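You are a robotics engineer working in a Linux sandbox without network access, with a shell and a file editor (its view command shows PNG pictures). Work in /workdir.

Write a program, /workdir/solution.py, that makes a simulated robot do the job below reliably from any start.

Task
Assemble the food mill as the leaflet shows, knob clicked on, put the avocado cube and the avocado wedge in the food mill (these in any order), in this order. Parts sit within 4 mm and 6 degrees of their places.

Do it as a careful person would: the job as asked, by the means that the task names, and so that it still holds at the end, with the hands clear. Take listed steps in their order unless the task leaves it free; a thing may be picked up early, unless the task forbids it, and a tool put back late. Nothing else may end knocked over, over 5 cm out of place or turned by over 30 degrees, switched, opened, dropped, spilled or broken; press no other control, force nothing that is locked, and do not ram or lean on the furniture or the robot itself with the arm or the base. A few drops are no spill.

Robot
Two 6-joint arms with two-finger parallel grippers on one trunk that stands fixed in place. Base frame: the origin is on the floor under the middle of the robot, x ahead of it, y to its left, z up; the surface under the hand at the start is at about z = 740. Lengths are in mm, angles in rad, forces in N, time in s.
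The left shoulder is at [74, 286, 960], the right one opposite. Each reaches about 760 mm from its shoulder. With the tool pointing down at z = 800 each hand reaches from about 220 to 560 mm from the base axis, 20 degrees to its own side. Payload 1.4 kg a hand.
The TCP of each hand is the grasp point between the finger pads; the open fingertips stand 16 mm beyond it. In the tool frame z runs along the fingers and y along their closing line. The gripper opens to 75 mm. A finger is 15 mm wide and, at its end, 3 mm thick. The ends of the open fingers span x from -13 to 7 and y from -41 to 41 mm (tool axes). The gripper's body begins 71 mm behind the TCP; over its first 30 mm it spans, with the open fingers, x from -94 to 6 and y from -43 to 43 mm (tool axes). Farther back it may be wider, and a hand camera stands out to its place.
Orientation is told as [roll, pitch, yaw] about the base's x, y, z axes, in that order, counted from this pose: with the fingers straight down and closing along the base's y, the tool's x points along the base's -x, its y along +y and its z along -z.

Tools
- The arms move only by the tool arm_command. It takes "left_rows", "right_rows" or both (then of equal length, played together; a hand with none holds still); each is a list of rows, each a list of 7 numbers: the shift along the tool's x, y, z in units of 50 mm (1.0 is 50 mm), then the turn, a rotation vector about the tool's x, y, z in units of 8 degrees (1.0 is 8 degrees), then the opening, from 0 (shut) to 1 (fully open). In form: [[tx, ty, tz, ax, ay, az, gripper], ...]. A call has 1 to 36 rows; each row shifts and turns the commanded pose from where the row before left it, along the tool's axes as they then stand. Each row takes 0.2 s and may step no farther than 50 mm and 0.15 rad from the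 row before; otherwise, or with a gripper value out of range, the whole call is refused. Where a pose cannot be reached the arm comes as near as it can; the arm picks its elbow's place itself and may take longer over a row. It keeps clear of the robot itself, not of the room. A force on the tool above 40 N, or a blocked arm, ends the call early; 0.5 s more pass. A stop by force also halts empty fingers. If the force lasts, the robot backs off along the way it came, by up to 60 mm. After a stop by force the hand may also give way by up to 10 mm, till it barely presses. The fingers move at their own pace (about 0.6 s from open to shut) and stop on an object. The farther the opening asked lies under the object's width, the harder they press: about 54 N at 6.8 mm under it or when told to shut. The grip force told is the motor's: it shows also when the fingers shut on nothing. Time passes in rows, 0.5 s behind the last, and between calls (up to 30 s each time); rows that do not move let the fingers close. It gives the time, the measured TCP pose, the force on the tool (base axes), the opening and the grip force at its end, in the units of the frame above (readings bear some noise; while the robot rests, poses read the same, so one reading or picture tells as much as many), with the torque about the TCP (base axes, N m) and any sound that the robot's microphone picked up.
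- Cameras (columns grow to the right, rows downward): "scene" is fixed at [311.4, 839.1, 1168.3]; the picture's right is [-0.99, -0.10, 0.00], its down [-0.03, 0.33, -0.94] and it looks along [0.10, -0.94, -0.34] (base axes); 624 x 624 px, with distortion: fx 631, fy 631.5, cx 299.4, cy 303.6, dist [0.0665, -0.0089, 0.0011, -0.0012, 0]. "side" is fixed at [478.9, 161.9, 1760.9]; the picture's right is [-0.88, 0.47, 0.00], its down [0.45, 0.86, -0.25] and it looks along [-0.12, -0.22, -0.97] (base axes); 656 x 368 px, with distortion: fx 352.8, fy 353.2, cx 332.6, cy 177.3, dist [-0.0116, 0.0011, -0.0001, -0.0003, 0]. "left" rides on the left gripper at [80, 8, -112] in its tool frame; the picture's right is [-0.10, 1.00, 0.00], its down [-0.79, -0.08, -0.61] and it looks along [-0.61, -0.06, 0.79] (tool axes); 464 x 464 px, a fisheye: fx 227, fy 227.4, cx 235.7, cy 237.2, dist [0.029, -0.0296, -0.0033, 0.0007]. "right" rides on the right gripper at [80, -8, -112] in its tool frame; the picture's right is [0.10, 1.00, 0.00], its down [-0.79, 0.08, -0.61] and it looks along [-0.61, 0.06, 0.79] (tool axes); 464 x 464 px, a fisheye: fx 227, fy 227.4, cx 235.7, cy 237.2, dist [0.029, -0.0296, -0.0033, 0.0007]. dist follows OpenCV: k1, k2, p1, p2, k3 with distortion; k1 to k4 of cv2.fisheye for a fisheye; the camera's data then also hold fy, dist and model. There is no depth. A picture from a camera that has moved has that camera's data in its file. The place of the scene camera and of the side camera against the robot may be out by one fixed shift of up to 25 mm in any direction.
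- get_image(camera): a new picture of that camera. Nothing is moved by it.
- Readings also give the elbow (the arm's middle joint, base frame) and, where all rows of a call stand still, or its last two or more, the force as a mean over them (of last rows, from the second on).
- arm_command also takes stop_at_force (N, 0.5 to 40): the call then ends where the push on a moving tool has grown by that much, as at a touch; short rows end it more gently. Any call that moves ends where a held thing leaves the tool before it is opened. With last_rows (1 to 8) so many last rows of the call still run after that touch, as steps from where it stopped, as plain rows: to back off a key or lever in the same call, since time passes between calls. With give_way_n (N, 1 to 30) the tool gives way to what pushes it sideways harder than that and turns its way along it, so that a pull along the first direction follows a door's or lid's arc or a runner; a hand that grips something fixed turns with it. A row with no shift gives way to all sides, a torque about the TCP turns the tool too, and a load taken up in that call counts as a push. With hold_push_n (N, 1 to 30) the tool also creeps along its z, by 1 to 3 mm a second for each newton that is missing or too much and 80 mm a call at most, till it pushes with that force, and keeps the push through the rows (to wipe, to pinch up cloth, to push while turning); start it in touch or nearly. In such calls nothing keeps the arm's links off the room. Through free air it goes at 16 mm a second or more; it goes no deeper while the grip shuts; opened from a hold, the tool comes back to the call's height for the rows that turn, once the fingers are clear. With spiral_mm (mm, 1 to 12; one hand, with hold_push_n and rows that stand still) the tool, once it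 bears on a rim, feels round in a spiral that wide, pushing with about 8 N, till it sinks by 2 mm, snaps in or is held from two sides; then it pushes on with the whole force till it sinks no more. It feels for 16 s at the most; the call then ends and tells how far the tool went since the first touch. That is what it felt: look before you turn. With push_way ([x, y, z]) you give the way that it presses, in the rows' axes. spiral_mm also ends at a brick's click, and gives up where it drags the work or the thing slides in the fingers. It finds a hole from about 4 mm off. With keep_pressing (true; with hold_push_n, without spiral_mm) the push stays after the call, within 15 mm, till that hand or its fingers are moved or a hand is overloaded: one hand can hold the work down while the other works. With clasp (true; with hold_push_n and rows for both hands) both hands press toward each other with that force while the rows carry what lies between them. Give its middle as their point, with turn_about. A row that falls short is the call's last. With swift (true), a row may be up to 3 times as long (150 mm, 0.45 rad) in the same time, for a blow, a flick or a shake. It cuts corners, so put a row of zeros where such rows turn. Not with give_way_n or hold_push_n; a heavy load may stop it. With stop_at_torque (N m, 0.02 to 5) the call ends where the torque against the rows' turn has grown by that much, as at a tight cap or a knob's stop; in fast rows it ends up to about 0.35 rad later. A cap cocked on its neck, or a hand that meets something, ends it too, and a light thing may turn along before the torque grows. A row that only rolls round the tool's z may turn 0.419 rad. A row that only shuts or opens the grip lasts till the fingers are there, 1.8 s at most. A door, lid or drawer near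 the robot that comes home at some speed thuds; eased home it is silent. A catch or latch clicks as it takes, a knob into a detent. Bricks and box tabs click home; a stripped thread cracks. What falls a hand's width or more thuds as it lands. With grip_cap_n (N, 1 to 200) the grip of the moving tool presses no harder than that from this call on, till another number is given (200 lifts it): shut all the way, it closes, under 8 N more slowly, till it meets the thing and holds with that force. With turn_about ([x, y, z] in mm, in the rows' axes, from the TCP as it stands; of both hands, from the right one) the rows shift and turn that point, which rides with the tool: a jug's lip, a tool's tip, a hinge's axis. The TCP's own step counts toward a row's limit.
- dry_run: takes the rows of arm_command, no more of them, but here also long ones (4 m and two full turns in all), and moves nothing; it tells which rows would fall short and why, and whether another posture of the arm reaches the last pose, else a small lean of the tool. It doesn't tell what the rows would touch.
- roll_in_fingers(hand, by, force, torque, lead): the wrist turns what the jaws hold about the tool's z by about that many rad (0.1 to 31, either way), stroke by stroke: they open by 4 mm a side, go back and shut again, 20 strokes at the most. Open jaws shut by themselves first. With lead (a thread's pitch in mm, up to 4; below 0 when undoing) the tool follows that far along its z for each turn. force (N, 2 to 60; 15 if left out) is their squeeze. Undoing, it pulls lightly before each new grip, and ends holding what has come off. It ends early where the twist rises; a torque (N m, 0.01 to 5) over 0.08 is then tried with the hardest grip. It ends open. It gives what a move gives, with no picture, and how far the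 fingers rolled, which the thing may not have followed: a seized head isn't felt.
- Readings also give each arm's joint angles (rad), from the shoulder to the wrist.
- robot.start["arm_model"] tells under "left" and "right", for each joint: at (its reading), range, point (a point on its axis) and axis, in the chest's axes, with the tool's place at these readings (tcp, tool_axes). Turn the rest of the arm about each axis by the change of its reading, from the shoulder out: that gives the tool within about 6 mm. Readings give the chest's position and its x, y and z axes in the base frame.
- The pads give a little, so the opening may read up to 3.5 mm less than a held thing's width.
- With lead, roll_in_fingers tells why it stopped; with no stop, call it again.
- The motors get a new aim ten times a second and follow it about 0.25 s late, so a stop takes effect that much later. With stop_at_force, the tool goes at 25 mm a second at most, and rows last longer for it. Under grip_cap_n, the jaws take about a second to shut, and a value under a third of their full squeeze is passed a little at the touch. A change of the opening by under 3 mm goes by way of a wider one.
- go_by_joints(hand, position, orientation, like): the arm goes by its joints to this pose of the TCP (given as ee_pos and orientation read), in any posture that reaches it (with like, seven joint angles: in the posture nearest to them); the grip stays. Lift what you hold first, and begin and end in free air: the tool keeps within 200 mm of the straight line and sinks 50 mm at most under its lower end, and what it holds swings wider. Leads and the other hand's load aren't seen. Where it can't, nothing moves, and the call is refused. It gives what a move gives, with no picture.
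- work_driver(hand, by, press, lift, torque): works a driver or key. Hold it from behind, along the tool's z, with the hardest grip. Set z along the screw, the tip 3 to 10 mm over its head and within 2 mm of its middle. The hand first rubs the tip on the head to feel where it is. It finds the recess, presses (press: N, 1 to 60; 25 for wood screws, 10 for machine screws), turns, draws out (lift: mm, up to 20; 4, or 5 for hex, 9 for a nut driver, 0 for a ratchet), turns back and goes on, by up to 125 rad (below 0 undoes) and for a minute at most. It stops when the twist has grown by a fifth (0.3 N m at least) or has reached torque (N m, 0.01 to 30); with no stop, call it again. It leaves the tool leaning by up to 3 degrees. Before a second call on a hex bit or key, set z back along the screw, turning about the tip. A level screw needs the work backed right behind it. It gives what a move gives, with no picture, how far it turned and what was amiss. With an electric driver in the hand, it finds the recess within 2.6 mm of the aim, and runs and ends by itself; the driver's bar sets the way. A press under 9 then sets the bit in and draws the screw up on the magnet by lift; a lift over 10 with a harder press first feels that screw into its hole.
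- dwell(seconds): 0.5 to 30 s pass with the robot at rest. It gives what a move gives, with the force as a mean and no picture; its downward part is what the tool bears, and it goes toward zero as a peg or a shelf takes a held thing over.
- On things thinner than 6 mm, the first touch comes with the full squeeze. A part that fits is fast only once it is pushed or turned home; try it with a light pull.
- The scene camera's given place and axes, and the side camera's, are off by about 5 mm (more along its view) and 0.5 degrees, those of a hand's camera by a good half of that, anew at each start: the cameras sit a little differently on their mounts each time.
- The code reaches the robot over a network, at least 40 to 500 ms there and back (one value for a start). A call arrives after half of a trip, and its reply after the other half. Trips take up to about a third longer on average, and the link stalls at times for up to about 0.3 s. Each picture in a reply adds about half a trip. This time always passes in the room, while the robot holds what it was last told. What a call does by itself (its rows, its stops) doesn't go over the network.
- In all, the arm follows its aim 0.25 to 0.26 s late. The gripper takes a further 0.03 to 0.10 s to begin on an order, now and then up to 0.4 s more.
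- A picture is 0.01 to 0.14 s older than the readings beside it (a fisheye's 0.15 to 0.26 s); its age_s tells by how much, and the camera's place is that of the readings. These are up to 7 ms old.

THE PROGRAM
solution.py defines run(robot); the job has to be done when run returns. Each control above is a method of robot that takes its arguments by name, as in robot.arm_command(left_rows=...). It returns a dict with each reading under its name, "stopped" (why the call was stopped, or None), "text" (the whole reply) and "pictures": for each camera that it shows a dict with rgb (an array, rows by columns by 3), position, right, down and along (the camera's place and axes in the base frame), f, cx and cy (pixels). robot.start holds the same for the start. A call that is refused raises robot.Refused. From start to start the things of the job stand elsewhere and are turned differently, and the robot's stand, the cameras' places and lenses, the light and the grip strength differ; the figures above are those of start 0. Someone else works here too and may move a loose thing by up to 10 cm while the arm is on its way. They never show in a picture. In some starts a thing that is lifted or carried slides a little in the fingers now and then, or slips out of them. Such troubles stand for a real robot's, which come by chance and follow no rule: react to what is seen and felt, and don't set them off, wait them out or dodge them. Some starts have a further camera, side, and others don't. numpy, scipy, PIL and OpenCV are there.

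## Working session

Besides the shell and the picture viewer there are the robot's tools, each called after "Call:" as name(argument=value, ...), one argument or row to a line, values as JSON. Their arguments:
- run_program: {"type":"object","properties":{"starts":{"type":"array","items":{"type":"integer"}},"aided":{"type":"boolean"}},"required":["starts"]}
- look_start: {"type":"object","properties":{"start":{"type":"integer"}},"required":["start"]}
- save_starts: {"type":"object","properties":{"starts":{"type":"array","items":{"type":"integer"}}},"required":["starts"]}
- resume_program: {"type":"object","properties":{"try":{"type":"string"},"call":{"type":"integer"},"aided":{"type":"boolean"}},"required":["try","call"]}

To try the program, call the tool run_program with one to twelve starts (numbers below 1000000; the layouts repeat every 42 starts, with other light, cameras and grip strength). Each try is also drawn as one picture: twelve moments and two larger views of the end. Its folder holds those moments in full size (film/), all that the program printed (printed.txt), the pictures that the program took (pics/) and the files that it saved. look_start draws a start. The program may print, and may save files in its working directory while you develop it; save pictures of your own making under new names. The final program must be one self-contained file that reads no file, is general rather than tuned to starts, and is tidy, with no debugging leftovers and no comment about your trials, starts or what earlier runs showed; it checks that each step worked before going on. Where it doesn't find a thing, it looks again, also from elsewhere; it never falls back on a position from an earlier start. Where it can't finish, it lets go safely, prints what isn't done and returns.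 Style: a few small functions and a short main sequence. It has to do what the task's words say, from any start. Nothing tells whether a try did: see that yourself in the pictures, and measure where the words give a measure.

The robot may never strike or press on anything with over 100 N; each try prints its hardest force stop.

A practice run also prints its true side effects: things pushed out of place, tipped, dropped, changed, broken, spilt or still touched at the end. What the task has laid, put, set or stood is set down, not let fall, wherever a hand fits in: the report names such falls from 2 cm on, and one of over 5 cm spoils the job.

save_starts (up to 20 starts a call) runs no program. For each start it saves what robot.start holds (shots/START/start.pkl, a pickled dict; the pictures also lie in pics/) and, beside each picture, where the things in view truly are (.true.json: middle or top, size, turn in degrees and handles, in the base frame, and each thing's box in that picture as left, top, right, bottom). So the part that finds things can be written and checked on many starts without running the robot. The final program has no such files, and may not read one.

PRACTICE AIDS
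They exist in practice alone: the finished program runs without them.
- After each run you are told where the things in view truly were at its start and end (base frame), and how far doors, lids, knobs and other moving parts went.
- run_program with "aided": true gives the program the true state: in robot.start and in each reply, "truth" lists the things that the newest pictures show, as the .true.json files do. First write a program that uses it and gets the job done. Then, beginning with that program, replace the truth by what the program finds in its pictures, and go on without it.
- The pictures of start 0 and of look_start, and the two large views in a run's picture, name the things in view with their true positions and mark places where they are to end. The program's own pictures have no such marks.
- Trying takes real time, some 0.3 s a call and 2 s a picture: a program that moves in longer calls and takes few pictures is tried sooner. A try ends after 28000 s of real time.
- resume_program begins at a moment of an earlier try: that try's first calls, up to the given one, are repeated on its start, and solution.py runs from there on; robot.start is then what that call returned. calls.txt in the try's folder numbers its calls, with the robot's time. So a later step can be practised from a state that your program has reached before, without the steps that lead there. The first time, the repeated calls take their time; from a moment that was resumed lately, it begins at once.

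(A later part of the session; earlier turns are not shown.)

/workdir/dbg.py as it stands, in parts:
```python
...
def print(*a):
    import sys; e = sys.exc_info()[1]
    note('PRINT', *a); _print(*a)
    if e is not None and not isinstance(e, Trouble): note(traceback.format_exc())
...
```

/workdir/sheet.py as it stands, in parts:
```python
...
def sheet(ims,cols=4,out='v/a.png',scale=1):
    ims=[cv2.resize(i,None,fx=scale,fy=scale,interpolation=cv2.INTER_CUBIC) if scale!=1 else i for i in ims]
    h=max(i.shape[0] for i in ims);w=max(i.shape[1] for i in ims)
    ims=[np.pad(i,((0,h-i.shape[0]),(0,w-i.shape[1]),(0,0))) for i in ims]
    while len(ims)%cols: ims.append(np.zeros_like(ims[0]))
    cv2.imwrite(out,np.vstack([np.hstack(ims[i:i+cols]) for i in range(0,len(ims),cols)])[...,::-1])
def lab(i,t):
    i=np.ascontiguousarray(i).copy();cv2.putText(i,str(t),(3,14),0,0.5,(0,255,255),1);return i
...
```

Call:
run_program(
  starts=[210,215,221,233,238,245],
)

```text
start 210: the program ran to its end; ended at 759 s after 380 calls; force stops 0; side effects: none; picture: runs/038_start210/film.png
truly, at the start (base frame, mm): yellow pudding basin middle [426.0, 0.0, 776.0], turned -91.0 degrees; mill hopper middle [434.0, 218.0, 774.0], turned 78.0 degrees; sieve disc middle [549.0, -183.0, 793.0], turned 20.0 degrees; crank paddle middle [407.0, -229.0, 773.0], turned 118.0 degrees; coil spring middle [194.0, -115.0, 750.0], turned -92.0 degrees; lock knob middle [312.0, 49.0, 749.0], turned 48.0 degrees; avocado cube middle [266.0, -282.0, 756.0], turned 87.0 degrees; food mill top [426.0, 181.0, 765.0], turned -12.0 degrees; avocado wedge middle [264.0, -224.0, 756.0], turned 99.0 degrees; condensed milk tin middle [297.0, -375.0, 773.0], turned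 -90.0 degrees; blue tasting dish middle [265.0, -253.0, 744.0], turned 93.0 degrees; sprinkles jar middle [382.0, -375.0, 777.0], turned -90.0 degrees; oak peg board middle [400.0, -172.0, 757.0], turned -90.0 degrees; vanilla bottle middle [460.0, -383.0, 781.0], turned -90.0 degrees; chocolate tub middle [507.0, -297.0, 767.0], turned -90.0 degrees; wafer box middle [540.0, -383.0, 780.0], turned -90.0 degrees
truly, at the end (base frame, mm): yellow pudding basin middle [426.0, 0.0, 776.0], turned -91.0 degrees; mill hopper middle [464.0, -2.0, 810.0], turned 0.0 degrees; sieve disc middle [426.0, 0.0, 833.0], turned 54.0 degrees; crank paddle middle [429.0, 7.0, 834.0], turned 71.0 degrees; coil spring middle [427.0, -1.0, 865.0], turned 80.0 degrees; lock knob middle [426.0, 0.0, 885.0], turned 70.0 degrees; avocado cube middle [432.0, -39.0, 809.0], turned 179.0 degrees; food mill top [426.0, -2.0, 802.0], turned -90.0 degrees; avocado wedge middle [398.0, -17.0, 802.0], turned 18.0 degrees; condensed milk tin middle [297.0, -375.0, 773.0], turned -90.0 degrees; sprinkles jar middle [382.0, -375.0, 777.0], turned -90.0 degrees; brown carton left bottom flap middle [310.0, -515.0, 748.0], turned to 0.0 degrees (shut 90.0, open 0.0); vanilla bottle middle [460.0, -383.0, 781.0], turned -90.0 degrees; blue tasting dish middle [265.0, -253.0, 744.0], turned 93.0 degrees; brown carton front bottom flap middle [306.0, -540.0, 742.0], turned to 0.0 degrees (shut 90.0, open 0.0); brown carton left wall middle [400.0, -515.0, 748.0], turned to 2.0 degrees (shut 90.0, open 0.0)
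truly, parts that move: brown carton left bottom flap turns from 90 (shut) to 0 (open) degrees: 0 at the start, 0 to 0 on the way, 0 at the end; brown carton front bottom flap turns from 90 (shut) to 0 (open) degrees: 0 at the start, 0 to 0 on the way, 0 at the end; brown carton left wall turns from 90 (shut) to 0 (open) degrees: 2 at the start, 2 to 2 on the way, 2 at the end; brown carton left top flap turns from 90 (shut) to 0 (open) degrees: 0 at the start, 0 to 0 on the way, 0 at the end; brown carton front top flap turns from 90 (shut) to 0 (open) degrees: 0 at the start, 0 to 0 on the way, 0 at the end
The mill is assembled and both pieces of avocado are in it.

start 215: the program ran to its end; ended at 1892 s after 765 calls; force stops 0; side effects: none; picture: runs/038_start215/film.png
truly, at the start (base frame, mm): yellow pudding basin middle [378.0, 118.0, 776.0], turned -103.0 degrees; mill hopper middle [389.0, 335.0, 774.0], turned -91.0 degrees; sieve disc middle [544.0, -16.0, 793.0], turned -89.0 degrees; crank paddle middle [415.0, -53.0, 800.0], turned 5.0 degrees; coil spring middle [533.0, 114.0, 750.0], turned 29.0 degrees; lock knob middle [279.0, -192.0, 752.0], turned -165.0 degrees; avocado cube middle [240.0, -136.0, 756.0], turned -10.0 degrees; food mill top [390.0, 373.0, 765.0], turned 179.0 degrees; avocado wedge middle [298.0, -140.0, 756.0], turned 2.0 degrees; blue tasting dish middle [269.0, -138.0, 744.0], turned -4.0 degrees; oak peg board middle [407.0, -82.0, 757.0], turned -85.0 degrees; condensed milk tin middle [297.0, -275.0, 773.0], turned -90.0 degrees; sprinkles jar middle [382.0, -275.0, 777.0], turned -90.0 degrees; chocolate tub middle [507.0, -197.0, 767.0], turned -90.0 degrees; vanilla bottle middle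 [460.0, -283.0, 781.0], turned -90.0 degrees; wafer box middle [540.0, -283.0, 780.0], turned -90.0 degrees
truly, at the end (base frame, mm): yellow pudding basin middle [379.0, 117.0, 776.0], turned -104.0 degrees; mill hopper middle [391.0, 153.0, 810.0], turned 71.0 degrees; sieve disc middle [377.0, 118.0, 833.0], turned -67.0 degrees; crank paddle middle [385.0, 122.0, 834.0], turned 23.0 degrees; coil spring middle [449.0, 73.0, 750.0], turned 30.0 degrees; lock knob middle [279.0, -192.0, 752.0], turned -165.0 degrees; avocado cube middle [240.0, -136.0, 756.0], turned -10.0 degrees; food mill top [379.0, 117.0, 802.0], turned -19.0 degrees; avocado wedge middle [523.0, -71.0, 752.0], turned -76.0 degrees; brown carton left bottom flap middle [310.0, -415.0, 748.0], turned to 0.0 degrees (shut 90.0, open 0.0); condensed milk tin middle [297.0, -275.0, 773.0], turned -90.0 degrees; brown carton front bottom flap middle [306.0, -440.0, 742.0], turned to 0.0 degrees (shut 90.0, open 0.0); sprinkles jar middle [382.0, -275.0, 777.0], turned -90.0 degrees; brown carton left wall middle [400.0, -415.0, 748.0], turned to 2.0 degrees (shut 90.0, open 0.0); brown carton middle [400.0, -440.0, 742.0], turned -90.0 degrees; vanilla bottle middle [460.0, -283.0, 781.0], turned -90.0 degrees
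truly, parts that move: brown carton left bottom flap turns from 90 (shut) to 0 (open) degrees: 0 at the start, 0 to 0 on the way, 0 at the end; brown carton front bottom flap turns from 90 (shut) to 0 (open) degrees: 0 at the start, 0 to 0 on the way, 0 at the end; brown carton left wall turns from 90 (shut) to 0 (open) degrees: 2 at the start, 2 to 2 on the way, 2 at the end; brown carton left top flap turns from 90 (shut) to 0 (open) degrees: 0 at the start, 0 to 0 on the way, 0 at the end; brown carton front top flap turns from 90 (shut) to 0 (open) degrees: 0 at the start, 0 to 0 on the way, 0 at the end
Trouble: the spring is not where it was.
Trouble: no grip brings the spring to its place.
Trouble: no grip brings the spring to its place.
Trouble: no grip brings the spring to its place.
Trouble: the spring is not in sight.
Trouble: no grip brings the spring to its place.
Trouble: no grip brings the spring to its place.
Trouble: no grip brings the spring to its place.
Trouble: the fingers missed the spring.
Trouble: the fingers missed the spring.
Trouble: the fingers missed the spring.
Trouble: the fingers missed the spring.
Not done: spring, knob, avocado wedge, avocado cube

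start 221: the program ran to its end; ended at 843 s after 373 calls; force stops 0; side effects: none; picture: runs/038_start221/film.png
truly, at the start (base frame, mm): yellow pudding basin middle [428.0, -62.0, 776.0], turned -51.0 degrees; mill hopper middle [446.0, 188.0, 774.0], turned 101.0 degrees; sieve disc middle [535.0, -244.0, 793.0], turned -85.0 degrees; crank paddle middle [412.0, -234.0, 800.0], turned -5.0 degrees; coil spring middle [193.0, -208.0, 750.0], turned 39.0 degrees; lock knob middle [433.0, -394.0, 749.0], turned -149.0 degrees; avocado cube middle [281.0, -216.0, 756.0], turned -98.0 degrees; food mill top [454.0, 151.0, 765.0], turned 11.0 degrees; avocado wedge middle [278.0, -274.0, 756.0], turned -86.0 degrees; blue tasting dish middle [279.0, -245.0, 744.0], turned -92.0 degrees; oak peg board middle [400.0, -260.0, 757.0], turned -95.0 degrees; condensed milk tin middle [297.0, -475.0, 773.0], turned -90.0 degrees; sprinkles jar middle [382.0, -475.0, 777.0], turned -90.0 degrees; chocolate tub middle [507.0, -397.0, 767.0], turned -90.0 degrees; vanilla bottle middle [460.0, -483.0, 781.0], turned -90.0 degrees; wafer box middle [540.0, -483.0, 780.0], turned -90.0 degrees
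truly, at the end (base frame, mm): yellow pudding basin middle [428.0, -62.0, 776.0], turned -51.0 degrees; mill hopper middle [400.0, -37.0, 810.0], turned 139.0 degrees; sieve disc middle [429.0, -61.0, 833.0], turned -70.0 degrees; crank paddle middle [434.0, -56.0, 834.0], turned 42.0 degrees; coil spring middle [428.0, -61.0, 865.0], turned -71.0 degrees; lock knob middle [429.0, -61.0, 885.0], turned -140.0 degrees; avocado cube middle [425.0, -91.0, 812.0], turned -1.0 degrees; food mill top [429.0, -62.0, 802.0], turned 49.0 degrees; avocado wedge middle [398.0, -72.0, 804.0], turned -153.0 degrees; condensed milk tin middle [297.0, -475.0, 773.0], turned -90.0 degrees; sprinkles jar middle [382.0, -475.0, 777.0], turned -90.0 degrees; vanilla bottle middle [460.0, -483.0, 781.0], turned -90.0 degrees; blue tasting dish middle [279.0, -245.0, 744.0], turned -92.0 degrees; can lid middle [430.0, 520.0, 752.0], turned -90.0 degrees; oak peg board middle [398.0, -261.0, 757.0], turned -94.0 degrees; churn bridge middle [505.0, 433.0, 759.0], turned 0.0 degrees
truly, parts that move: brown carton left bottom flap turns from 90 (shut) to 0 (open) degrees: 0 at the start, 0 to 0 on the way, 0 at the end
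The mill is assembled and both pieces of avocado are in it.

start 233: the program ran to its end; ended at 2028 s after 857 calls; force stops 0; side effects: none; picture: runs/038_start233/film.png
truly, at the start (base frame, mm): yellow pudding basin middle [393.0, -75.0, 776.0], turned -174.0 degrees; mill hopper middle [454.0, 169.0, 774.0], turned 112.0 degrees; sieve disc middle [636.0, -216.0, 793.0], turned -104.0 degrees; crank paddle middle [588.0, -50.0, 767.0], turned 30.0 degrees; coil spring middle [684.0, -79.0, 747.0], turned 47.0 degrees; lock knob middle [656.0, -124.0, 749.0], turned -93.0 degrees; avocado cube middle [381.0, -263.0, 756.0], turned -86.0 degrees; food mill top [468.0, 134.0, 765.0], turned 22.0 degrees; avocado wedge middle [391.0, -320.0, 756.0], turned -74.0 degrees; blue tasting dish middle [386.0, -291.0, 744.0], turned -80.0 degrees; oak peg board middle [500.0, -272.0, 757.0], turned -90.0 degrees; condensed milk tin middle [397.0, -475.0, 773.0], turned -90.0 degrees; sprinkles jar middle [482.0, -475.0, 777.0], turned -90.0 degrees; chocolate tub middle [607.0, -397.0, 767.0], turned -90.0 degrees; vanilla bottle middle [560.0, -483.0, 781.0], turned -90.0 degrees
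truly, at the end (base frame, mm): yellow pudding basin middle [393.0, -75.0, 776.0], turned -174.0 degrees; mill hopper middle [368.0, -47.0, 810.0], turned 132.0 degrees; sieve disc middle [395.0, -76.0, 833.0], turned -21.0 degrees; crank paddle middle [403.0, -78.0, 834.0], turned -15.0 degrees; coil spring middle [418.0, -62.0, 790.0], turned 130.0 degrees; lock knob middle [656.0, -124.0, 749.0], turned -93.0 degrees; avocado cube middle [381.0, -262.0, 756.0], turned -86.0 degrees; food mill top [394.0, -75.0, 802.0], turned 42.0 degrees; avocado wedge middle [387.0, -317.0, 756.0], turned -75.0 degrees; condensed milk tin middle [397.0, -475.0, 773.0], turned -90.0 degrees; blue tasting dish middle [386.0, -291.0, 744.0], turned -80.0 degrees; sprinkles jar middle [482.0, -475.0, 777.0], turned -90.0 degrees; oak peg board middle [500.0, -272.0, 757.0], turned -90.0 degrees; vanilla bottle middle [560.0, -483.0, 781.0], turned -90.0 degrees; brown carton left bottom flap middle [410.0, -615.0, 748.0], turned to 0.0 degrees (shut 90.0, open 0.0); brown carton front bottom flap middle [406.0, -640.0, 742.0], turned to 0.0 degrees (shut 90.0, open 0.0)
truly, parts that move: brown carton left bottom flap turns from 90 (shut) to 0 (open) degrees: 0 at the start, 0 to 0 on the way, 0 at the end; brown carton front bottom flap turns from 90 (shut) to 0 (open) degrees: 0 at the start, 0 to 0 on the way, 0 at the end; brown carton left top flap turns from 90 (shut) to 0 (open) degrees: 0 at the start, 0 to 0 on the way, 0 at the end; brown carton front top flap turns from 90 (shut) to 0 (open) degrees: 0 at the start, 0 to 0 on the way, 0 at the end; brown carton left wall turns from 90 (shut) to 0 (open) degrees: 2 at the start, 2 to 2 on the way, 2 at the end
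Trouble: the right arm stopped: stopped in row 11 (right hand): the held thing left the tool; the commanded pose is now the measured one.
Trouble: the right arm stopped: stopped in row 10 (right hand): the held thing left the tool; the commanded pose is now the measured one.
Trouble: the spring is not in its place.
Trouble: no grip brings the spring to its place.
Trouble: no grip brings the spring to its place.
Trouble: no grip brings the spring to its place.
Trouble: the spring is not in sight.
Trouble: the fingers missed the spring.
Trouble: the spring is not in sight.
Trouble: the spring is not in sight.
Trouble: no grip brings the spring to its place.
Trouble: the fingers missed the spring.
Not done: spring, knob, avocado wedge, avocado cube

start 238: the program ran to its end; ended at 984 s after 424 calls; force stops 0; side effects: none; picture: runs/038_start238/film.png
truly, at the start (base frame, mm): yellow pudding basin middle [577.0, -11.0, 776.0], turned -96.0 degrees; mill hopper middle [470.0, 181.0, 774.0], turned -2.0 degrees; sieve disc middle [407.0, 9.0, 793.0], turned 153.0 degrees; crank paddle middle [432.0, -326.0, 767.0], turned -163.0 degrees; coil spring middle [569.0, -270.0, 750.0], turned 126.0 degrees; lock knob middle [609.0, -256.0, 749.0], turned 11.0 degrees; avocado cube middle [370.0, -218.0, 756.0], turned -117.0 degrees; food mill top [432.0, 182.0, 765.0], turned -92.0 degrees; avocado wedge middle [349.0, -272.0, 756.0], turned -105.0 degrees; blue tasting dish middle [359.0, -245.0, 744.0], turned -111.0 degrees; condensed milk tin middle [397.0, -425.0, 773.0], turned -90.0 degrees; oak peg board middle [500.0, -222.0, 757.0], turned -90.0 degrees; sprinkles jar middle [482.0, -425.0, 777.0], turned -90.0 degrees; vanilla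 bottle middle [560.0, -433.0, 781.0], turned -90.0 degrees; chocolate tub middle [607.0, -347.0, 767.0], turned -90.0 degrees; brown carton left bottom flap middle [410.0, -565.0, 748.0], turned to 0.0 degrees (shut 90.0, open 0.0)
truly, at the end (base frame, mm): yellow pudding basin middle [577.0, -10.0, 776.0], turned -96.0 degrees; mill hopper middle [558.0, -42.0, 810.0], turned -121.0 degrees; sieve disc middle [579.0, -10.0, 833.0], turned 171.0 degrees; crank paddle middle [587.0, -11.0, 834.0], turned -9.0 degrees; coil spring middle [579.0, -10.0, 865.0], turned 152.0 degrees; lock knob middle [579.0, -10.0, 885.0], turned 40.0 degrees; avocado cube middle [554.0, -37.0, 812.0], turned -55.0 degrees; food mill top [577.0, -9.0, 802.0], turned 149.0 degrees; avocado wedge middle [556.0, 6.0, 805.0], turned 179.0 degrees; condensed milk tin middle [397.0, -425.0, 773.0], turned -90.0 degrees; sprinkles jar middle [482.0, -425.0, 777.0], turned -90.0 degrees; blue tasting dish middle [359.0, -245.0, 744.0], turned -111.0 degrees; brown carton left bottom flap middle [410.0, -565.0, 748.0], turned to 0.0 degrees (shut 90.0, open 0.0); brown carton front bottom flap middle [406.0, -590.0, 742.0], turned to 0.0 degrees (shut 90.0, open 0.0); vanilla bottle middle [560.0, -433.0, 781.0], turned -90.0 degrees; brown carton left wall middle [500.0, -565.0, 748.0], turned to 2.0 degrees (shut 90.0, open 0.0)
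truly, parts that move: brown carton left bottom flap turns from 90 (shut) to 0 (open) degrees: 0 at the start, 0 to 0 on the way, 0 at the end; brown carton front bottom flap turns from 90 (shut) to 0 (open) degrees: 0 at the start, 0 to 0 on the way, 0 at the end; brown carton left wall turns from 90 (shut) to 0 (open) degrees: 2 at the start, 2 to 2 on the way, 2 at the end
The mill is assembled and both pieces of avocado are in it.

start 245: the program ran to its end; ended at 720 s after 380 calls; force stops 0; side effects: none; picture: runs/038_start245/film.png
truly, at the start (base frame, mm): yellow pudding basin middle [495.0, -67.0, 776.0], turned -95.0 degrees; mill hopper middle [443.0, 151.0, 774.0], turned 97.0 degrees; sieve disc middle [643.0, -175.0, 793.0], turned -99.0 degrees; crank paddle middle [473.0, -214.0, 800.0], turned -7.0 degrees; coil spring middle [529.0, -374.0, 750.0], turned 10.0 degrees; lock knob middle [678.0, -45.0, 749.0], turned -163.0 degrees; avocado cube middle [344.0, -284.0, 756.0], turned -104.0 degrees; food mill top [447.0, 114.0, 765.0], turned 7.0 degrees; avocado wedge middle [335.0, -342.0, 756.0], turned -92.0 degrees; blue tasting dish middle [339.0, -313.0, 744.0], turned -98.0 degrees; oak peg board middle [459.0, -240.0, 757.0], turned -97.0 degrees; condensed milk tin middle [397.0, -475.0, 773.0], turned -90.0 degrees; sprinkles jar middle [482.0, -475.0, 777.0], turned -90.0 degrees; chocolate tub middle [607.0, -397.0, 767.0], turned -90.0 degrees; vanilla bottle middle [560.0, -483.0, 781.0], turned -90.0 degrees; brown carton left bottom flap middle [410.0, -615.0, 748.0], turned to 0.0 degrees (shut 90.0, open 0.0)
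truly, at the end (base frame, mm): yellow pudding basin middle [495.0, -66.0, 776.0], turned -95.0 degrees; mill hopper middle [466.0, -42.0, 810.0], turned 139.0 degrees; sieve disc middle [496.0, -65.0, 833.0], turned -81.0 degrees; crank paddle middle [504.0, -63.0, 834.0], turned 20.0 degrees; coil spring middle [495.0, -65.0, 865.0], turned 52.0 degrees; lock knob middle [496.0, -65.0, 885.0], turned 148.0 degrees; avocado cube middle [475.0, -45.0, 801.0], turned -119.0 degrees; food mill top [495.0, -66.0, 802.0], turned 49.0 degrees; avocado wedge middle [471.0, -82.0, 808.0], turned -150.0 degrees; condensed milk tin middle [397.0, -475.0, 773.0], turned -90.0 degrees; blue tasting dish middle [339.0, -313.0, 744.0], turned -98.0 degrees; sprinkles jar middle [482.0, -475.0, 777.0], turned -90.0 degrees; oak peg board middle [457.0, -241.0, 757.0], turned -96.0 degrees; brown carton left bottom flap middle [410.0, -615.0, 748.0], turned to 0.0 degrees (shut 90.0, open 0.0); vanilla bottle middle [560.0, -483.0, 781.0], turned -90.0 degrees; can lid middle [530.0, 520.0, 752.0], turned -90.0 degrees
truly, parts that move: brown carton left bottom flap turns from 90 (shut) to 0 (open) degrees: 0 at the start, 0 to 0 on the way, 0 at the end; brown carton front bottom flap turns from 90 (shut) to 0 (open) degrees: 0 at the start, 0 to 0 on the way, 0 at the end
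The mill is assembled and both pieces of avocado are in it.
```

View /workdir/runs/038_start215/film.png

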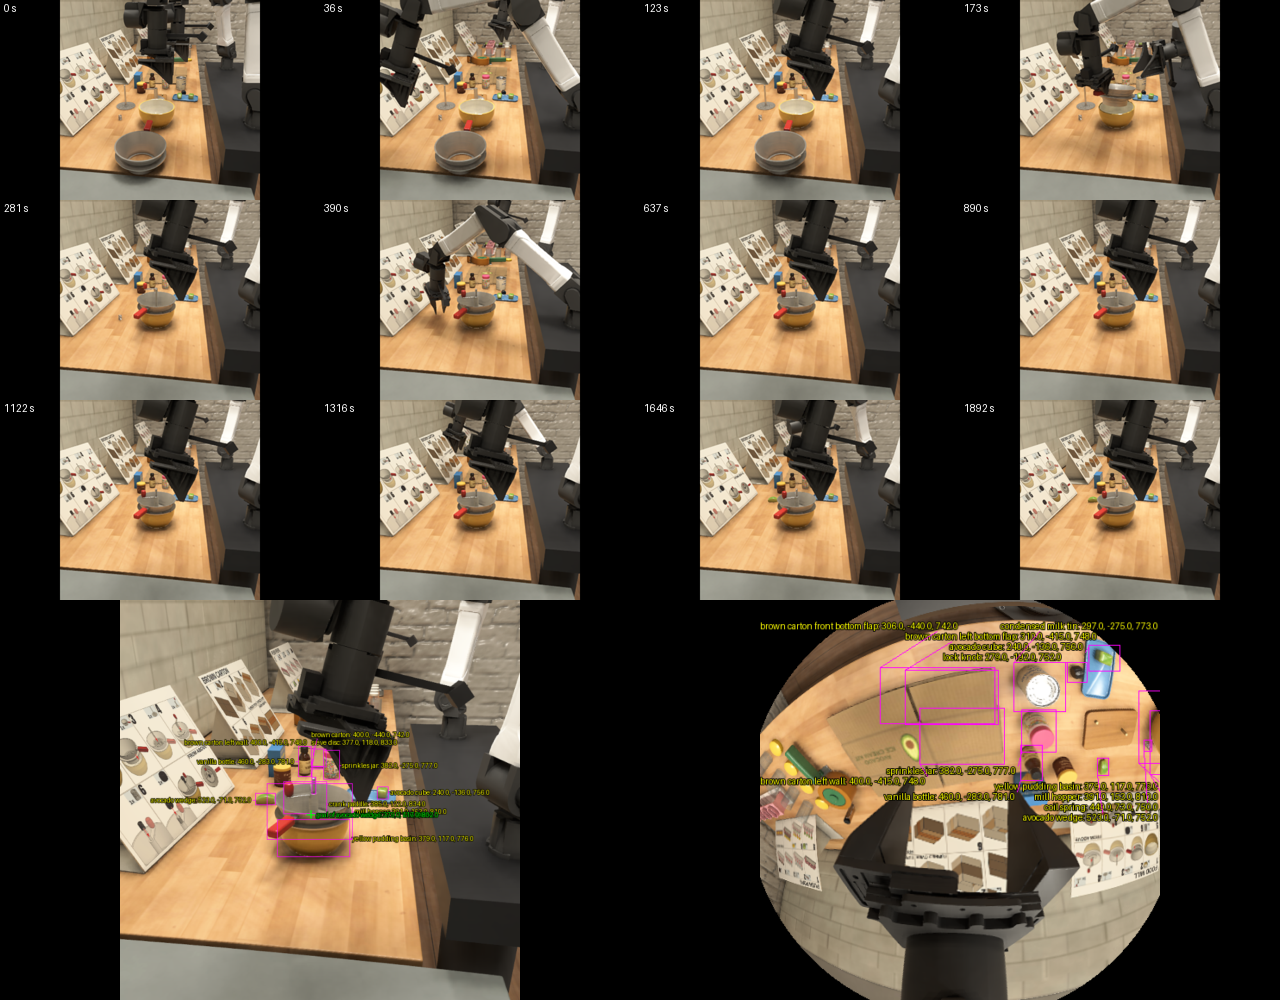

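View /workdir/runs/038_start233/film.png

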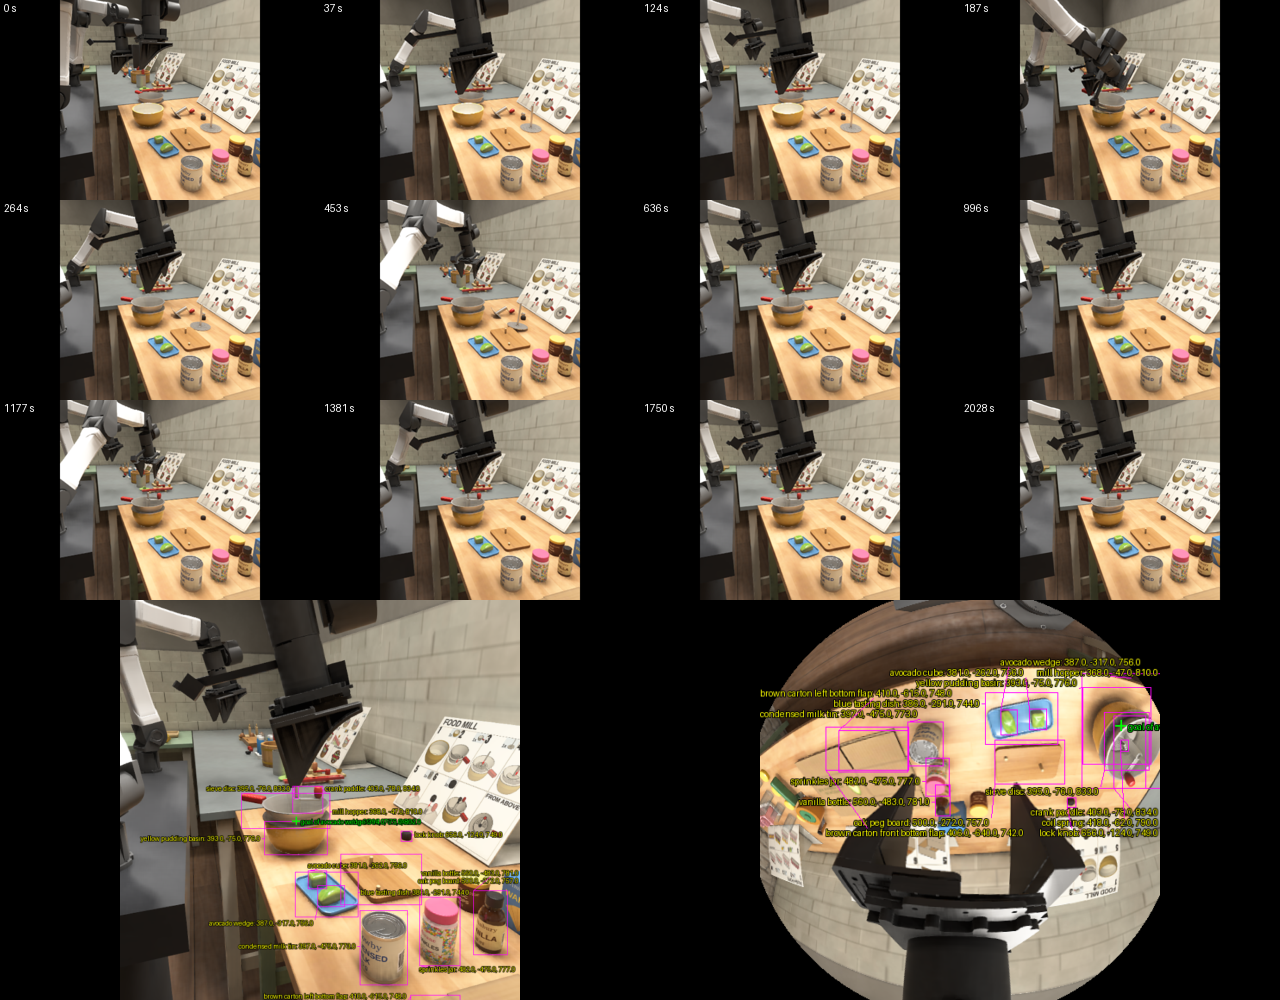

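```bash
cd /workdir; ls runs/038_start233 runs/038_start233/pics | head -30; sed -n 1,5p runs/038_start233/calls.txt | cut -c1-300; wc -l runs/038_start233/calls.txt; cat runs/038_start233/printed.txt
```

```text
runs/038_start233:
calls.txt
film
film.png
pics
printed.txt
solution.py

runs/038_start233/pics:
000_left.json
000_left.png
000_right.json
000_right.png
000_scene.json
000_scene.png
000_side.json
000_side.png
013_left.json
013_left.png
015_left.json
015_left.png
018_left.json
018_left.png
020_left.json
020_left.png
023_left.json
023_left.png
026_left.json
026_left.png
028_left.json
1 1.6 s dwell
2 4.5 s arm_command
3 6.3 s arm_command
4 7.1 s go_by_joints
5 8.7 s dwell
857 runs/038_start233/calls.txt
Trouble: the right arm stopped: stopped in row 11 (right hand): the held thing left the tool; the commanded pose is now the measured one.
Trouble: the right arm stopped: stopped in row 10 (right hand): the held thing left the tool; the commanded pose is now the measured one.
Trouble: the spring is not in its place.
Trouble: no grip brings the spring to its place.
Trouble: no grip brings the spring to its place.
Trouble: no grip brings the spring to its place.
Trouble: the spring is not in sight.
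Trouble: the fingers missed the spring.
Trouble: the spring is not in sight.
Trouble: the spring is not in sight.
Trouble: no grip brings the spring to its place.
Trouble: the fingers missed the spring.
Not done: spring, knob, avocado wedge, avocado cube
```

```bash
cd /workdir; awk '{printf "%s:%s:%s ", $1,$2,substr($4,1,3)}' runs/038_start233/calls.txt | fold -w 220 | sed -n 1,32p; cat sh.py; cat sheet.py
```

```text
1:1.6:dwe 2:4.5:arm 3:6.3:arm 4:7.1:go_ 5:8.7:dwe 6:12.9:arm 7:14.7:arm 8:15.5:go_ 9:18.3:arm 10:18.4:get 11:21.7:arm 12:21.7:get 13:24.8:arm 14:24.9:get 15:27.6:arm 16:27.7:get 17:31.8:arm 18:31.8:get 19:36.9:arm 20:37.
0:get 21:40.9:arm 22:41.0:get 23:47.7:arm 24:47.8:get 25:52.9:arm 26:54.7:arm 27:57.5:arm 28:57.6:get 29:60.9:arm 30:60.9:get 31:64.0:arm 32:64.1:get 33:66.8:arm 34:66.9:get 35:71.0:arm 36:71.0:get 37:76.1:arm 38:76.2:ge
t 39:80.1:arm 40:80.2:get 41:86.9:arm 42:87.0:get 43:92.1:arm 44:93.9:arm 45:123.9:dry 46:128.5:arm 47:128.6:get 48:131.5:arm 49:133.1:arm 50:133.1:get 51:135.1:arm 52:136.3:arm 53:136.4:get 54:139.2:arm 55:140.6:arm 56:
142.0:arm 57:143.3:arm 58:143.4:get 59:146.5:dry 60:151.4:arm 61:153.7:dry 62:157.8:arm 63:157.9:get 64:158.1:get 65:168.4:arm 66:169.8:arm 67:169.8:get 68:169.9:get 69:172.0:arm 70:173.2:arm 71:173.3:get 72:173.4:get 73
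:176.1:arm 74:177.4:arm 75:178.8:arm 76:178.9:get 77:179.0:get 78:181.0:arm 79:182.2:arm 80:182.3:get 81:182.4:get 82:184.4:arm 83:185.6:arm 84:187.0:arm 85:188.6:arm 86:190.0:arm 87:191.3:arm 88:191.4:get 89:191.5:get 9
0:194.1:arm 91:195.5:arm 92:197.3:arm 93:197.4:get 94:197.5:get 95:202.2:arm 96:204.0:arm 97:208.7:arm 98:210.8:arm 99:211.3:dry 100:215.5:arm 101:215.6:get 102:218.6:arm 103:220.1:arm 104:220.2:get 105:222.2:arm 106:223
.4:arm 107:223.5:get 108:226.1:arm 109:227.5:arm 110:228.9:arm 111:230.3:arm 112:230.3:get 113:233.3:dry 114:236.1:arm 115:237.7:dwe 116:239.8:arm 117:241.5:arm 118:242.3:go_ 119:243.9:dwe 120:248.6:arm 121:250.8:arm 122
:251.5:go_ 123:254.4:arm 124:254.5:get 125:257.9:arm 126:257.9:get 127:261.1:arm 128:261.2:get 129:263.9:arm 130:264.0:get 131:268.2:arm 132:268.2:get 133:273.4:arm 134:273.4:get 135:277.4:arm 136:277.4:get 137:284.2:arm
 138:284.3:get 139:289.4:arm 140:291.2:arm 141:294.1:arm 142:294.2:get 143:297.5:arm 144:297.6:get 145:300.8:arm 146:300.8:get 147:303.6:arm 148:303.6:get 149:308.8:arm 150:308.8:get 151:314.9:arm 152:315.0:get 153:319.0
:arm 154:319.0:get 155:325.8:arm 156:325.9:get 157:331.0:arm 158:332.8:arm 159:362.9:dry 160:367.1:arm 161:367.1:get 162:370.0:arm 163:371.6:arm 164:371.7:get 165:373.7:arm 166:374.9:arm 167:375.0:get 168:377.6:arm 169:3
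79.0:arm 170:380.4:arm 171:381.8:arm 172:381.8:get 173:385.4:dry 174:387.9:arm 175:389.5:dwe 176:391.6:arm 177:393.4:arm 178:394.2:go_ 179:395.7:dwe 180:400.4:arm 181:402.6:arm 182:403.4:go_ 183:406.3:arm 184:406.4:get 1
85:409.7:arm 186:409.8:get 187:412.9:arm 188:413.0:get 189:415.7:arm 190:415.8:get 191:419.9:arm 192:420.0:get 193:425.1:arm 194:425.2:get 195:429.1:arm 196:429.2:get 197:436.0:arm 198:436.0:get 199:441.1:arm 200:442.9:a
rm 201:445.8:arm 202:446.0:get 203:449.3:arm 204:449.4:get 205:452.5:arm 206:452.6:get 207:455.3:arm 208:455.4:get 209:459.6:arm 210:459.6:get 211:464.9:arm 212:465.0:get 213:468.9:arm 214:469.0:get 215:475.8:arm 216:475
.9:get 217:480.8:arm 218:482.6:arm 219:512.7:dry 220:516.6:arm 221:516.7:get 222:519.4:arm 223:520.8:arm 224:520.9:get 225:522.9:arm 226:524.3:arm 227:524.4:get 228:527.0:arm 229:528.4:arm 230:529.8:arm 231:531.2:arm 232
:531.3:get 233:533.9:dry 234:539.0:arm 235:541.9:dry 236:545.8:arm 237:545.9:get 238:546.0:get 239:554.2:arm 240:555.6:arm 241:555.6:get 242:555.8:get 243:557.6:arm 244:558.8:arm 245:558.9:get 246:559.0:get 247:560.9:arm
 248:562.1:arm 249:563.3:arm 250:564.5:arm 251:564.5:get 252:564.7:get 253:567.3:arm 254:568.7:arm 255:570.6:arm 256:570.7:get 257:570.8:get 258:575.6:arm 259:577.4:arm 260:582.4:arm 261:584.6:arm 262:589.0:dry 263:595.0
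:arm 264:595.1:get 265:597.6:arm 266:599.2:arm 267:599.3:get 268:601.8:arm 269:603.2:arm 270:603.2:get 271:605.8:arm 272:607.2:arm 273:608.5:arm 274:609.9:arm 275:613.5:dry 276:617.7:arm 277:619.1:arm 278:620.6:arm 279:6
22.0:arm 280:623.2:arm 281:624.4:arm 282:626.4:arm 283:627.8:arm 284:630.5:arm 285:635.8:arm 286:637.8:arm 287:641.8:dry 288:646.3:arm 289:646.4:get 290:649.1:arm 291:650.5:arm 292:650.6:get 293:653.1:arm 294:654.5:arm 2
95:654.6:get 296:657.1:arm 297:658.5:arm 298:659.9:arm 299:661.3:arm 300:661.5:dry 301:666.1:arm 302:668.4:dry 303:671.8:arm 304:671.9:get 305:672.0:get 306:681.0:arm 307:682.4:arm 308:682.4:get 309:682.6:get 310:684.5:a
rm 311:685.7:arm 312:685.9:get 313:686.0:get 314:688.2:arm 315:689.6:arm 316:691.0:arm 317:692.3:arm 318:693.7:arm 319:694.9:arm 320:696.3:arm 321:697.7:arm 322:699.0:arm 323:700.4:arm 324:701.8:arm 325:701.9:get 326:702
.0:get 327:704.8:arm 328:706.2:arm 329:708.8:arm 330:708.9:get 331:709.0:get 332:713.2:arm 333:715.0:arm 334:720.7:arm 335:722.9:arm 336:726.0:dry 337:731.6:arm 338:731.7:get 339:734.3:arm 340:735.9:arm 341:735.9:get 342
:737.5:arm 343:738.9:arm 344:739.1:get 345:741.5:arm 346:742.9:arm 347:744.3:arm 348:745.7:arm 349:751.3:dry 350:756.1:arm 351:757.7:arm 352:759.0:arm 353:760.2:arm 354:761.4:arm 355:762.6:arm 356:764.6:arm 357:766.0:arm
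 358:767.8:arm 359:774.3:arm 360:776.6:arm 361:777.7:dry 362:782.7:arm 363:782.8:get 364:785.5:arm 365:787.1:arm 366:787.2:get 367:788.9:arm 368:790.3:arm 369:790.3:get 370:793.5:arm 371:794.9:arm 372:796.2:arm 373:797.6
:arm 374:798.1:dry 375:804.2:arm 376:807.2:dry 377:810.6:arm 378:810.6:get 379:810.8:get 380:814.6:arm 381:816.0:arm 382:816.1:get 383:816.2:get 384:818.4:arm 385:819.5:arm 386:819.6:get 387:819.8:get 388:821.9:arm 389:8
23.2:arm 390:823.3:get 391:823.4:get 392:826.1:arm 393:826.2:get 394:826.4:get 395:830.4:arm 396:831.7:arm 397:831.8:get 398:831.9:get 399:833.8:arm 400:835.0:arm 401:835.1:get 402:835.2:get 403:838.0:arm 404:839.4:arm 4
05:841.0:arm 406:841.1:get 407:841.2:get 408:843.3:arm 409:844.5:arm 410:844.5:get 411:844.6:get 412:846.6:arm 413:848.0:arm 414:849.4:arm 415:850.6:arm 416:851.8:arm 417:851.8:get 418:851.9:get 419:854.8:arm 420:856.2:a
rm 421:857.9:arm 422:858.0:get 423:858.1:get 424:862.6:arm 425:864.4:arm 426:870.2:arm 427:872.4:arm 428:874.0:dwe 429:876.1:arm 430:877.9:arm 431:878.6:go_ 432:880.2:dwe 433:882.3:arm 434:884.1:arm 435:884.9:go_ 436:887
.8:arm 437:887.8:get 438:891.2:arm 439:891.2:get 440:894.4:arm 441:894.5:get 442:897.2:arm 443:897.3:get 444:901.4:arm 445:901.5:get 446:906.7:arm 447:906.7:get 448:910.7:arm 449:910.8:get 450:917.5:arm 451:917.6:get 452
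:922.7:arm 453:924.5:arm 454:927.4:arm 455:927.5:get 456:930.8:arm 457:930.9:get 458:934.0:arm 459:934.1:get 460:936.8:arm 461:936.9:get 462:941.0:arm 463:941.1:get 464:946.2:arm 465:946.3:get 466:950.3:arm 467:950.3:get
 468:957.1:arm 469:957.2:get 470:962.4:arm 471:964.1:arm 472:995.8:dwe 473:997.9:arm 474:999.7:arm 475:1000.5:go_ 476:1002.0:dwe 477:1004.1:arm 478:1005.9:arm 479:1006.7:go_ 480:1009.6:arm 481:1009.7:get 482:1013.1:arm 4
83:1013.1:get 484:1016.3:arm 485:1016.4:get 486:1019.1:arm 487:1019.2:get 488:1023.3:arm 489:1023.4:get 490:1028.5:arm 491:1028.6:get 492:1032.5:arm 493:1032.6:get 494:1039.3:arm 495:1039.4:get 496:1044.6:arm 497:1046.4:
arm 498:1049.3:arm 499:1049.3:get 500:1052.7:arm 501:1052.8:get 502:1055.9:arm 503:1056.0:get 504:1058.7:arm 505:1058.8:get 506:1063.0:arm 507:1063.0:get 508:1068.2:arm 509:1068.2:get 510:1072.2:arm 511:1072.3:get 512:10
import sys,cv2,numpy as np
from sheet import sheet
run=sys.argv[1];idx=eval(sys.argv[2]);cols=int(sys.argv[3]) if len(sys.argv)>3 else 2;sc=float(sys.argv[4]) if len(sys.argv)>4 else 1
sheet([cv2.imread(f'runs/{run}/o{i:03d}.jpg')[...,::-1] for i in idx],cols,scale=sc)
import pickle,sys,cv2,numpy as np
def sheet(ims,cols=4,out='v/a.png',scale=1):
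    ims=[cv2.resize(i,None,fx=scale,fy=scale,interpolation=cv2.INTER_CUBIC) if scale!=1 else i for i in ims]
    h=max(i.shape[0] for i in ims);w=max(i.shape[1] for i in ims)
    ims=[np.pad(i,((0,h-i.shape[0]),(0,w-i.shape[1]),(0,0))) for i in ims]
    while len(ims)%cols: ims.append(np.zeros_like(ims[0]))
    cv2.imwrite(out,np.vstack([np.hstack(ims[i:i+cols]) for i in range(0,len(ims),cols)])[...,::-1])
def lab(i,t):
    i=np.ascontiguousarray(i).copy();cv2.putText(i,str(t),(3,14),0,0.5,(0,255,255),1);return i
if __name__=='__main__':
    L=pickle.load(open(sys.argv[1]+'/log.pkl','rb'))['log']
    idx=eval(sys.argv[2]); c=eval(sys.argv[3]) if len(sys.argv)>3 else (0,464,0,464); sc=float(sys.argv[4]) if len(sys.argv)>4 else 1
    ims=[lab(cv2.resize(L[i]['pic']['rgb'][c[0]:c[1],c[2]:c[3]],None,fx=sc,fy=sc,interpolation=cv2.INTER_CUBIC),f"{i} {L[i]['tag']}") for i in idx]
    sheet(ims,cols=int(sys.argv[5]) if len(sys.argv)>5 else 4)
```

```bash
cd /workdir; cat > pv.py <<'E'
import sys,glob,os,cv2,numpy as np
from sheet import sheet,lab
def index(run):
    calls=[int(l.split()[0]) for l in open(f'runs/{run}/calls.txt') if 'get_image' in l]
    fs=sorted([f for f in glob.glob(f'runs/{run}/pics/*.png') if not os.path.basename(f).startswith('000')],key=lambda f:int(os.path.basename(f).split('_')[0]))
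    return dict(zip(calls,fs)),len(calls),len(fs)
if __name__=='__main__':
    ix,a,b=index(sys.argv[1]);print(a,b)
    c=eval(sys.argv[3]) if len(sys.argv)>3 else (0,464,0,464); sc=float(sys.argv[4]) if len(sys.argv)>4 else 1
    ims=[lab(cv2.resize(cv2.imread(ix[i])[c[0]:c[1],c[2]:c[3],::-1],None,fx=sc,fy=sc,interpolation=cv2.INTER_CUBIC),f'{i} {os.path.basename(ix[i])}') for i in eval(sys.argv[2]) if i in ix]
    sheet(ims,cols=int(sys.argv[5]) if len(sys.argv)>5 else 4)
E
python3 pv.py 038_start233 "[338,341,344,363,366,369]" "(120,360,112,352)" 1.8 3; cp v/a.png v/b.png;  python3 pv.py 038_start233 "range(378,424)" "(110,350,112,352)" 1.1 6
```

```text
282 282
282 282
```

View /workdir/v/a.png

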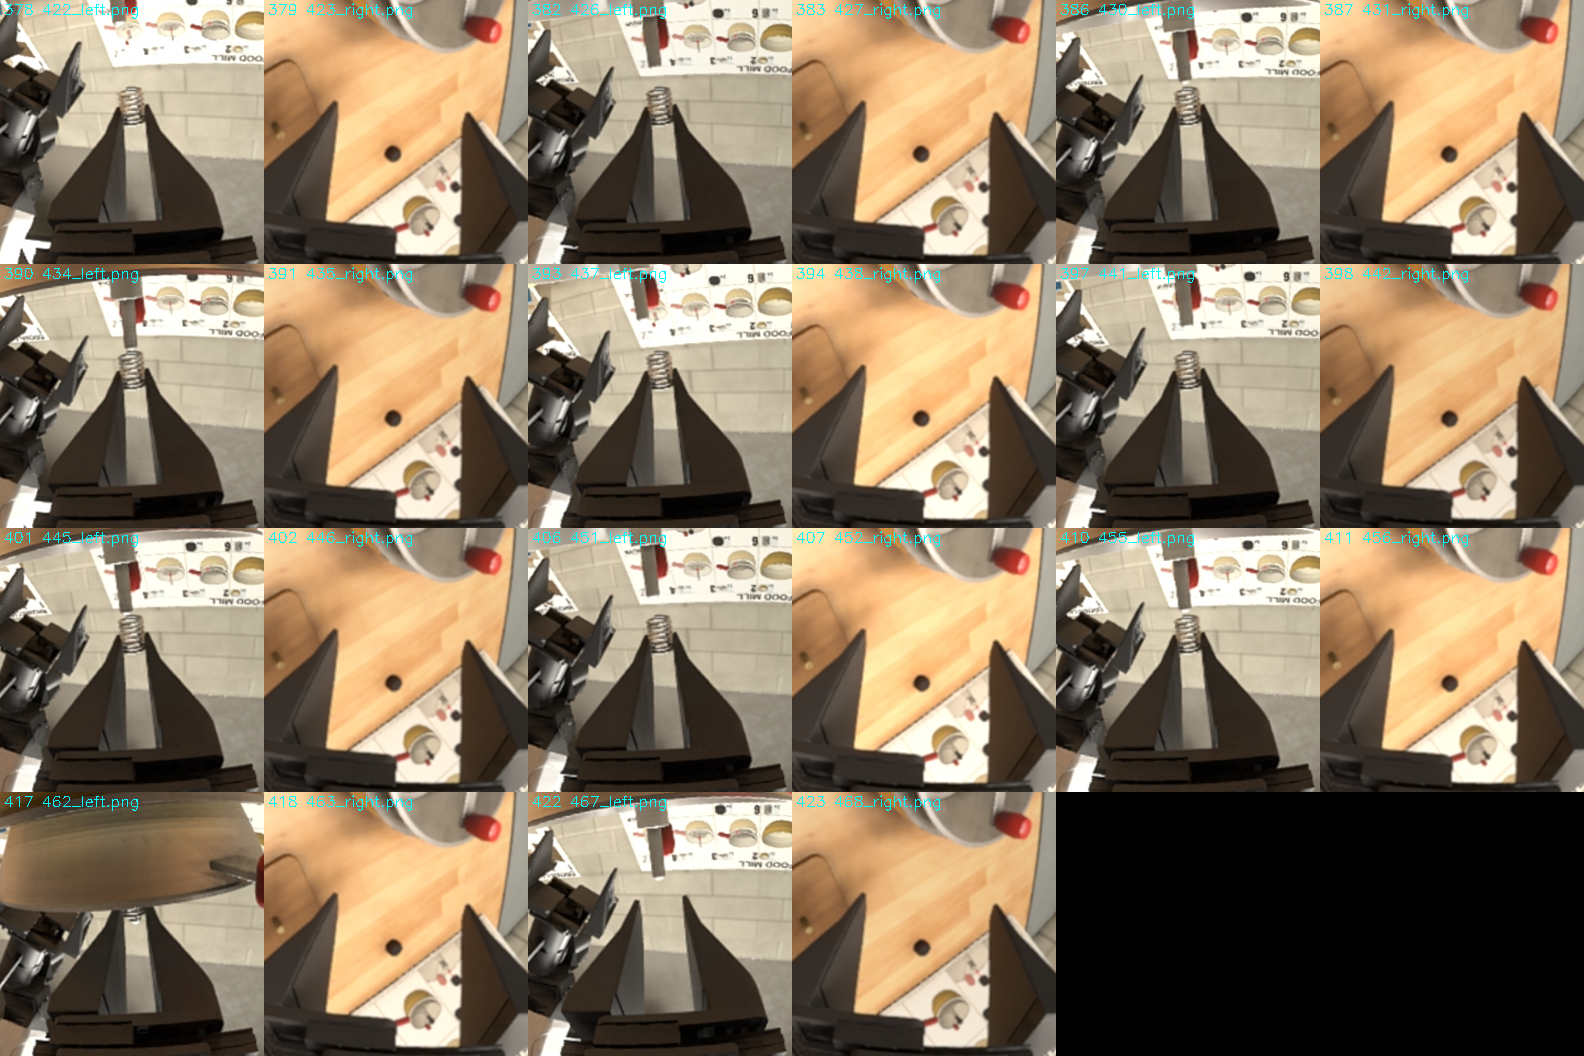

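```bash
cd /workdir; python3 pv.py 038_start233 "[379,387,391,402,411,418]" "(0,200,150,400)" 2.2 3
```

```text
282 282
```

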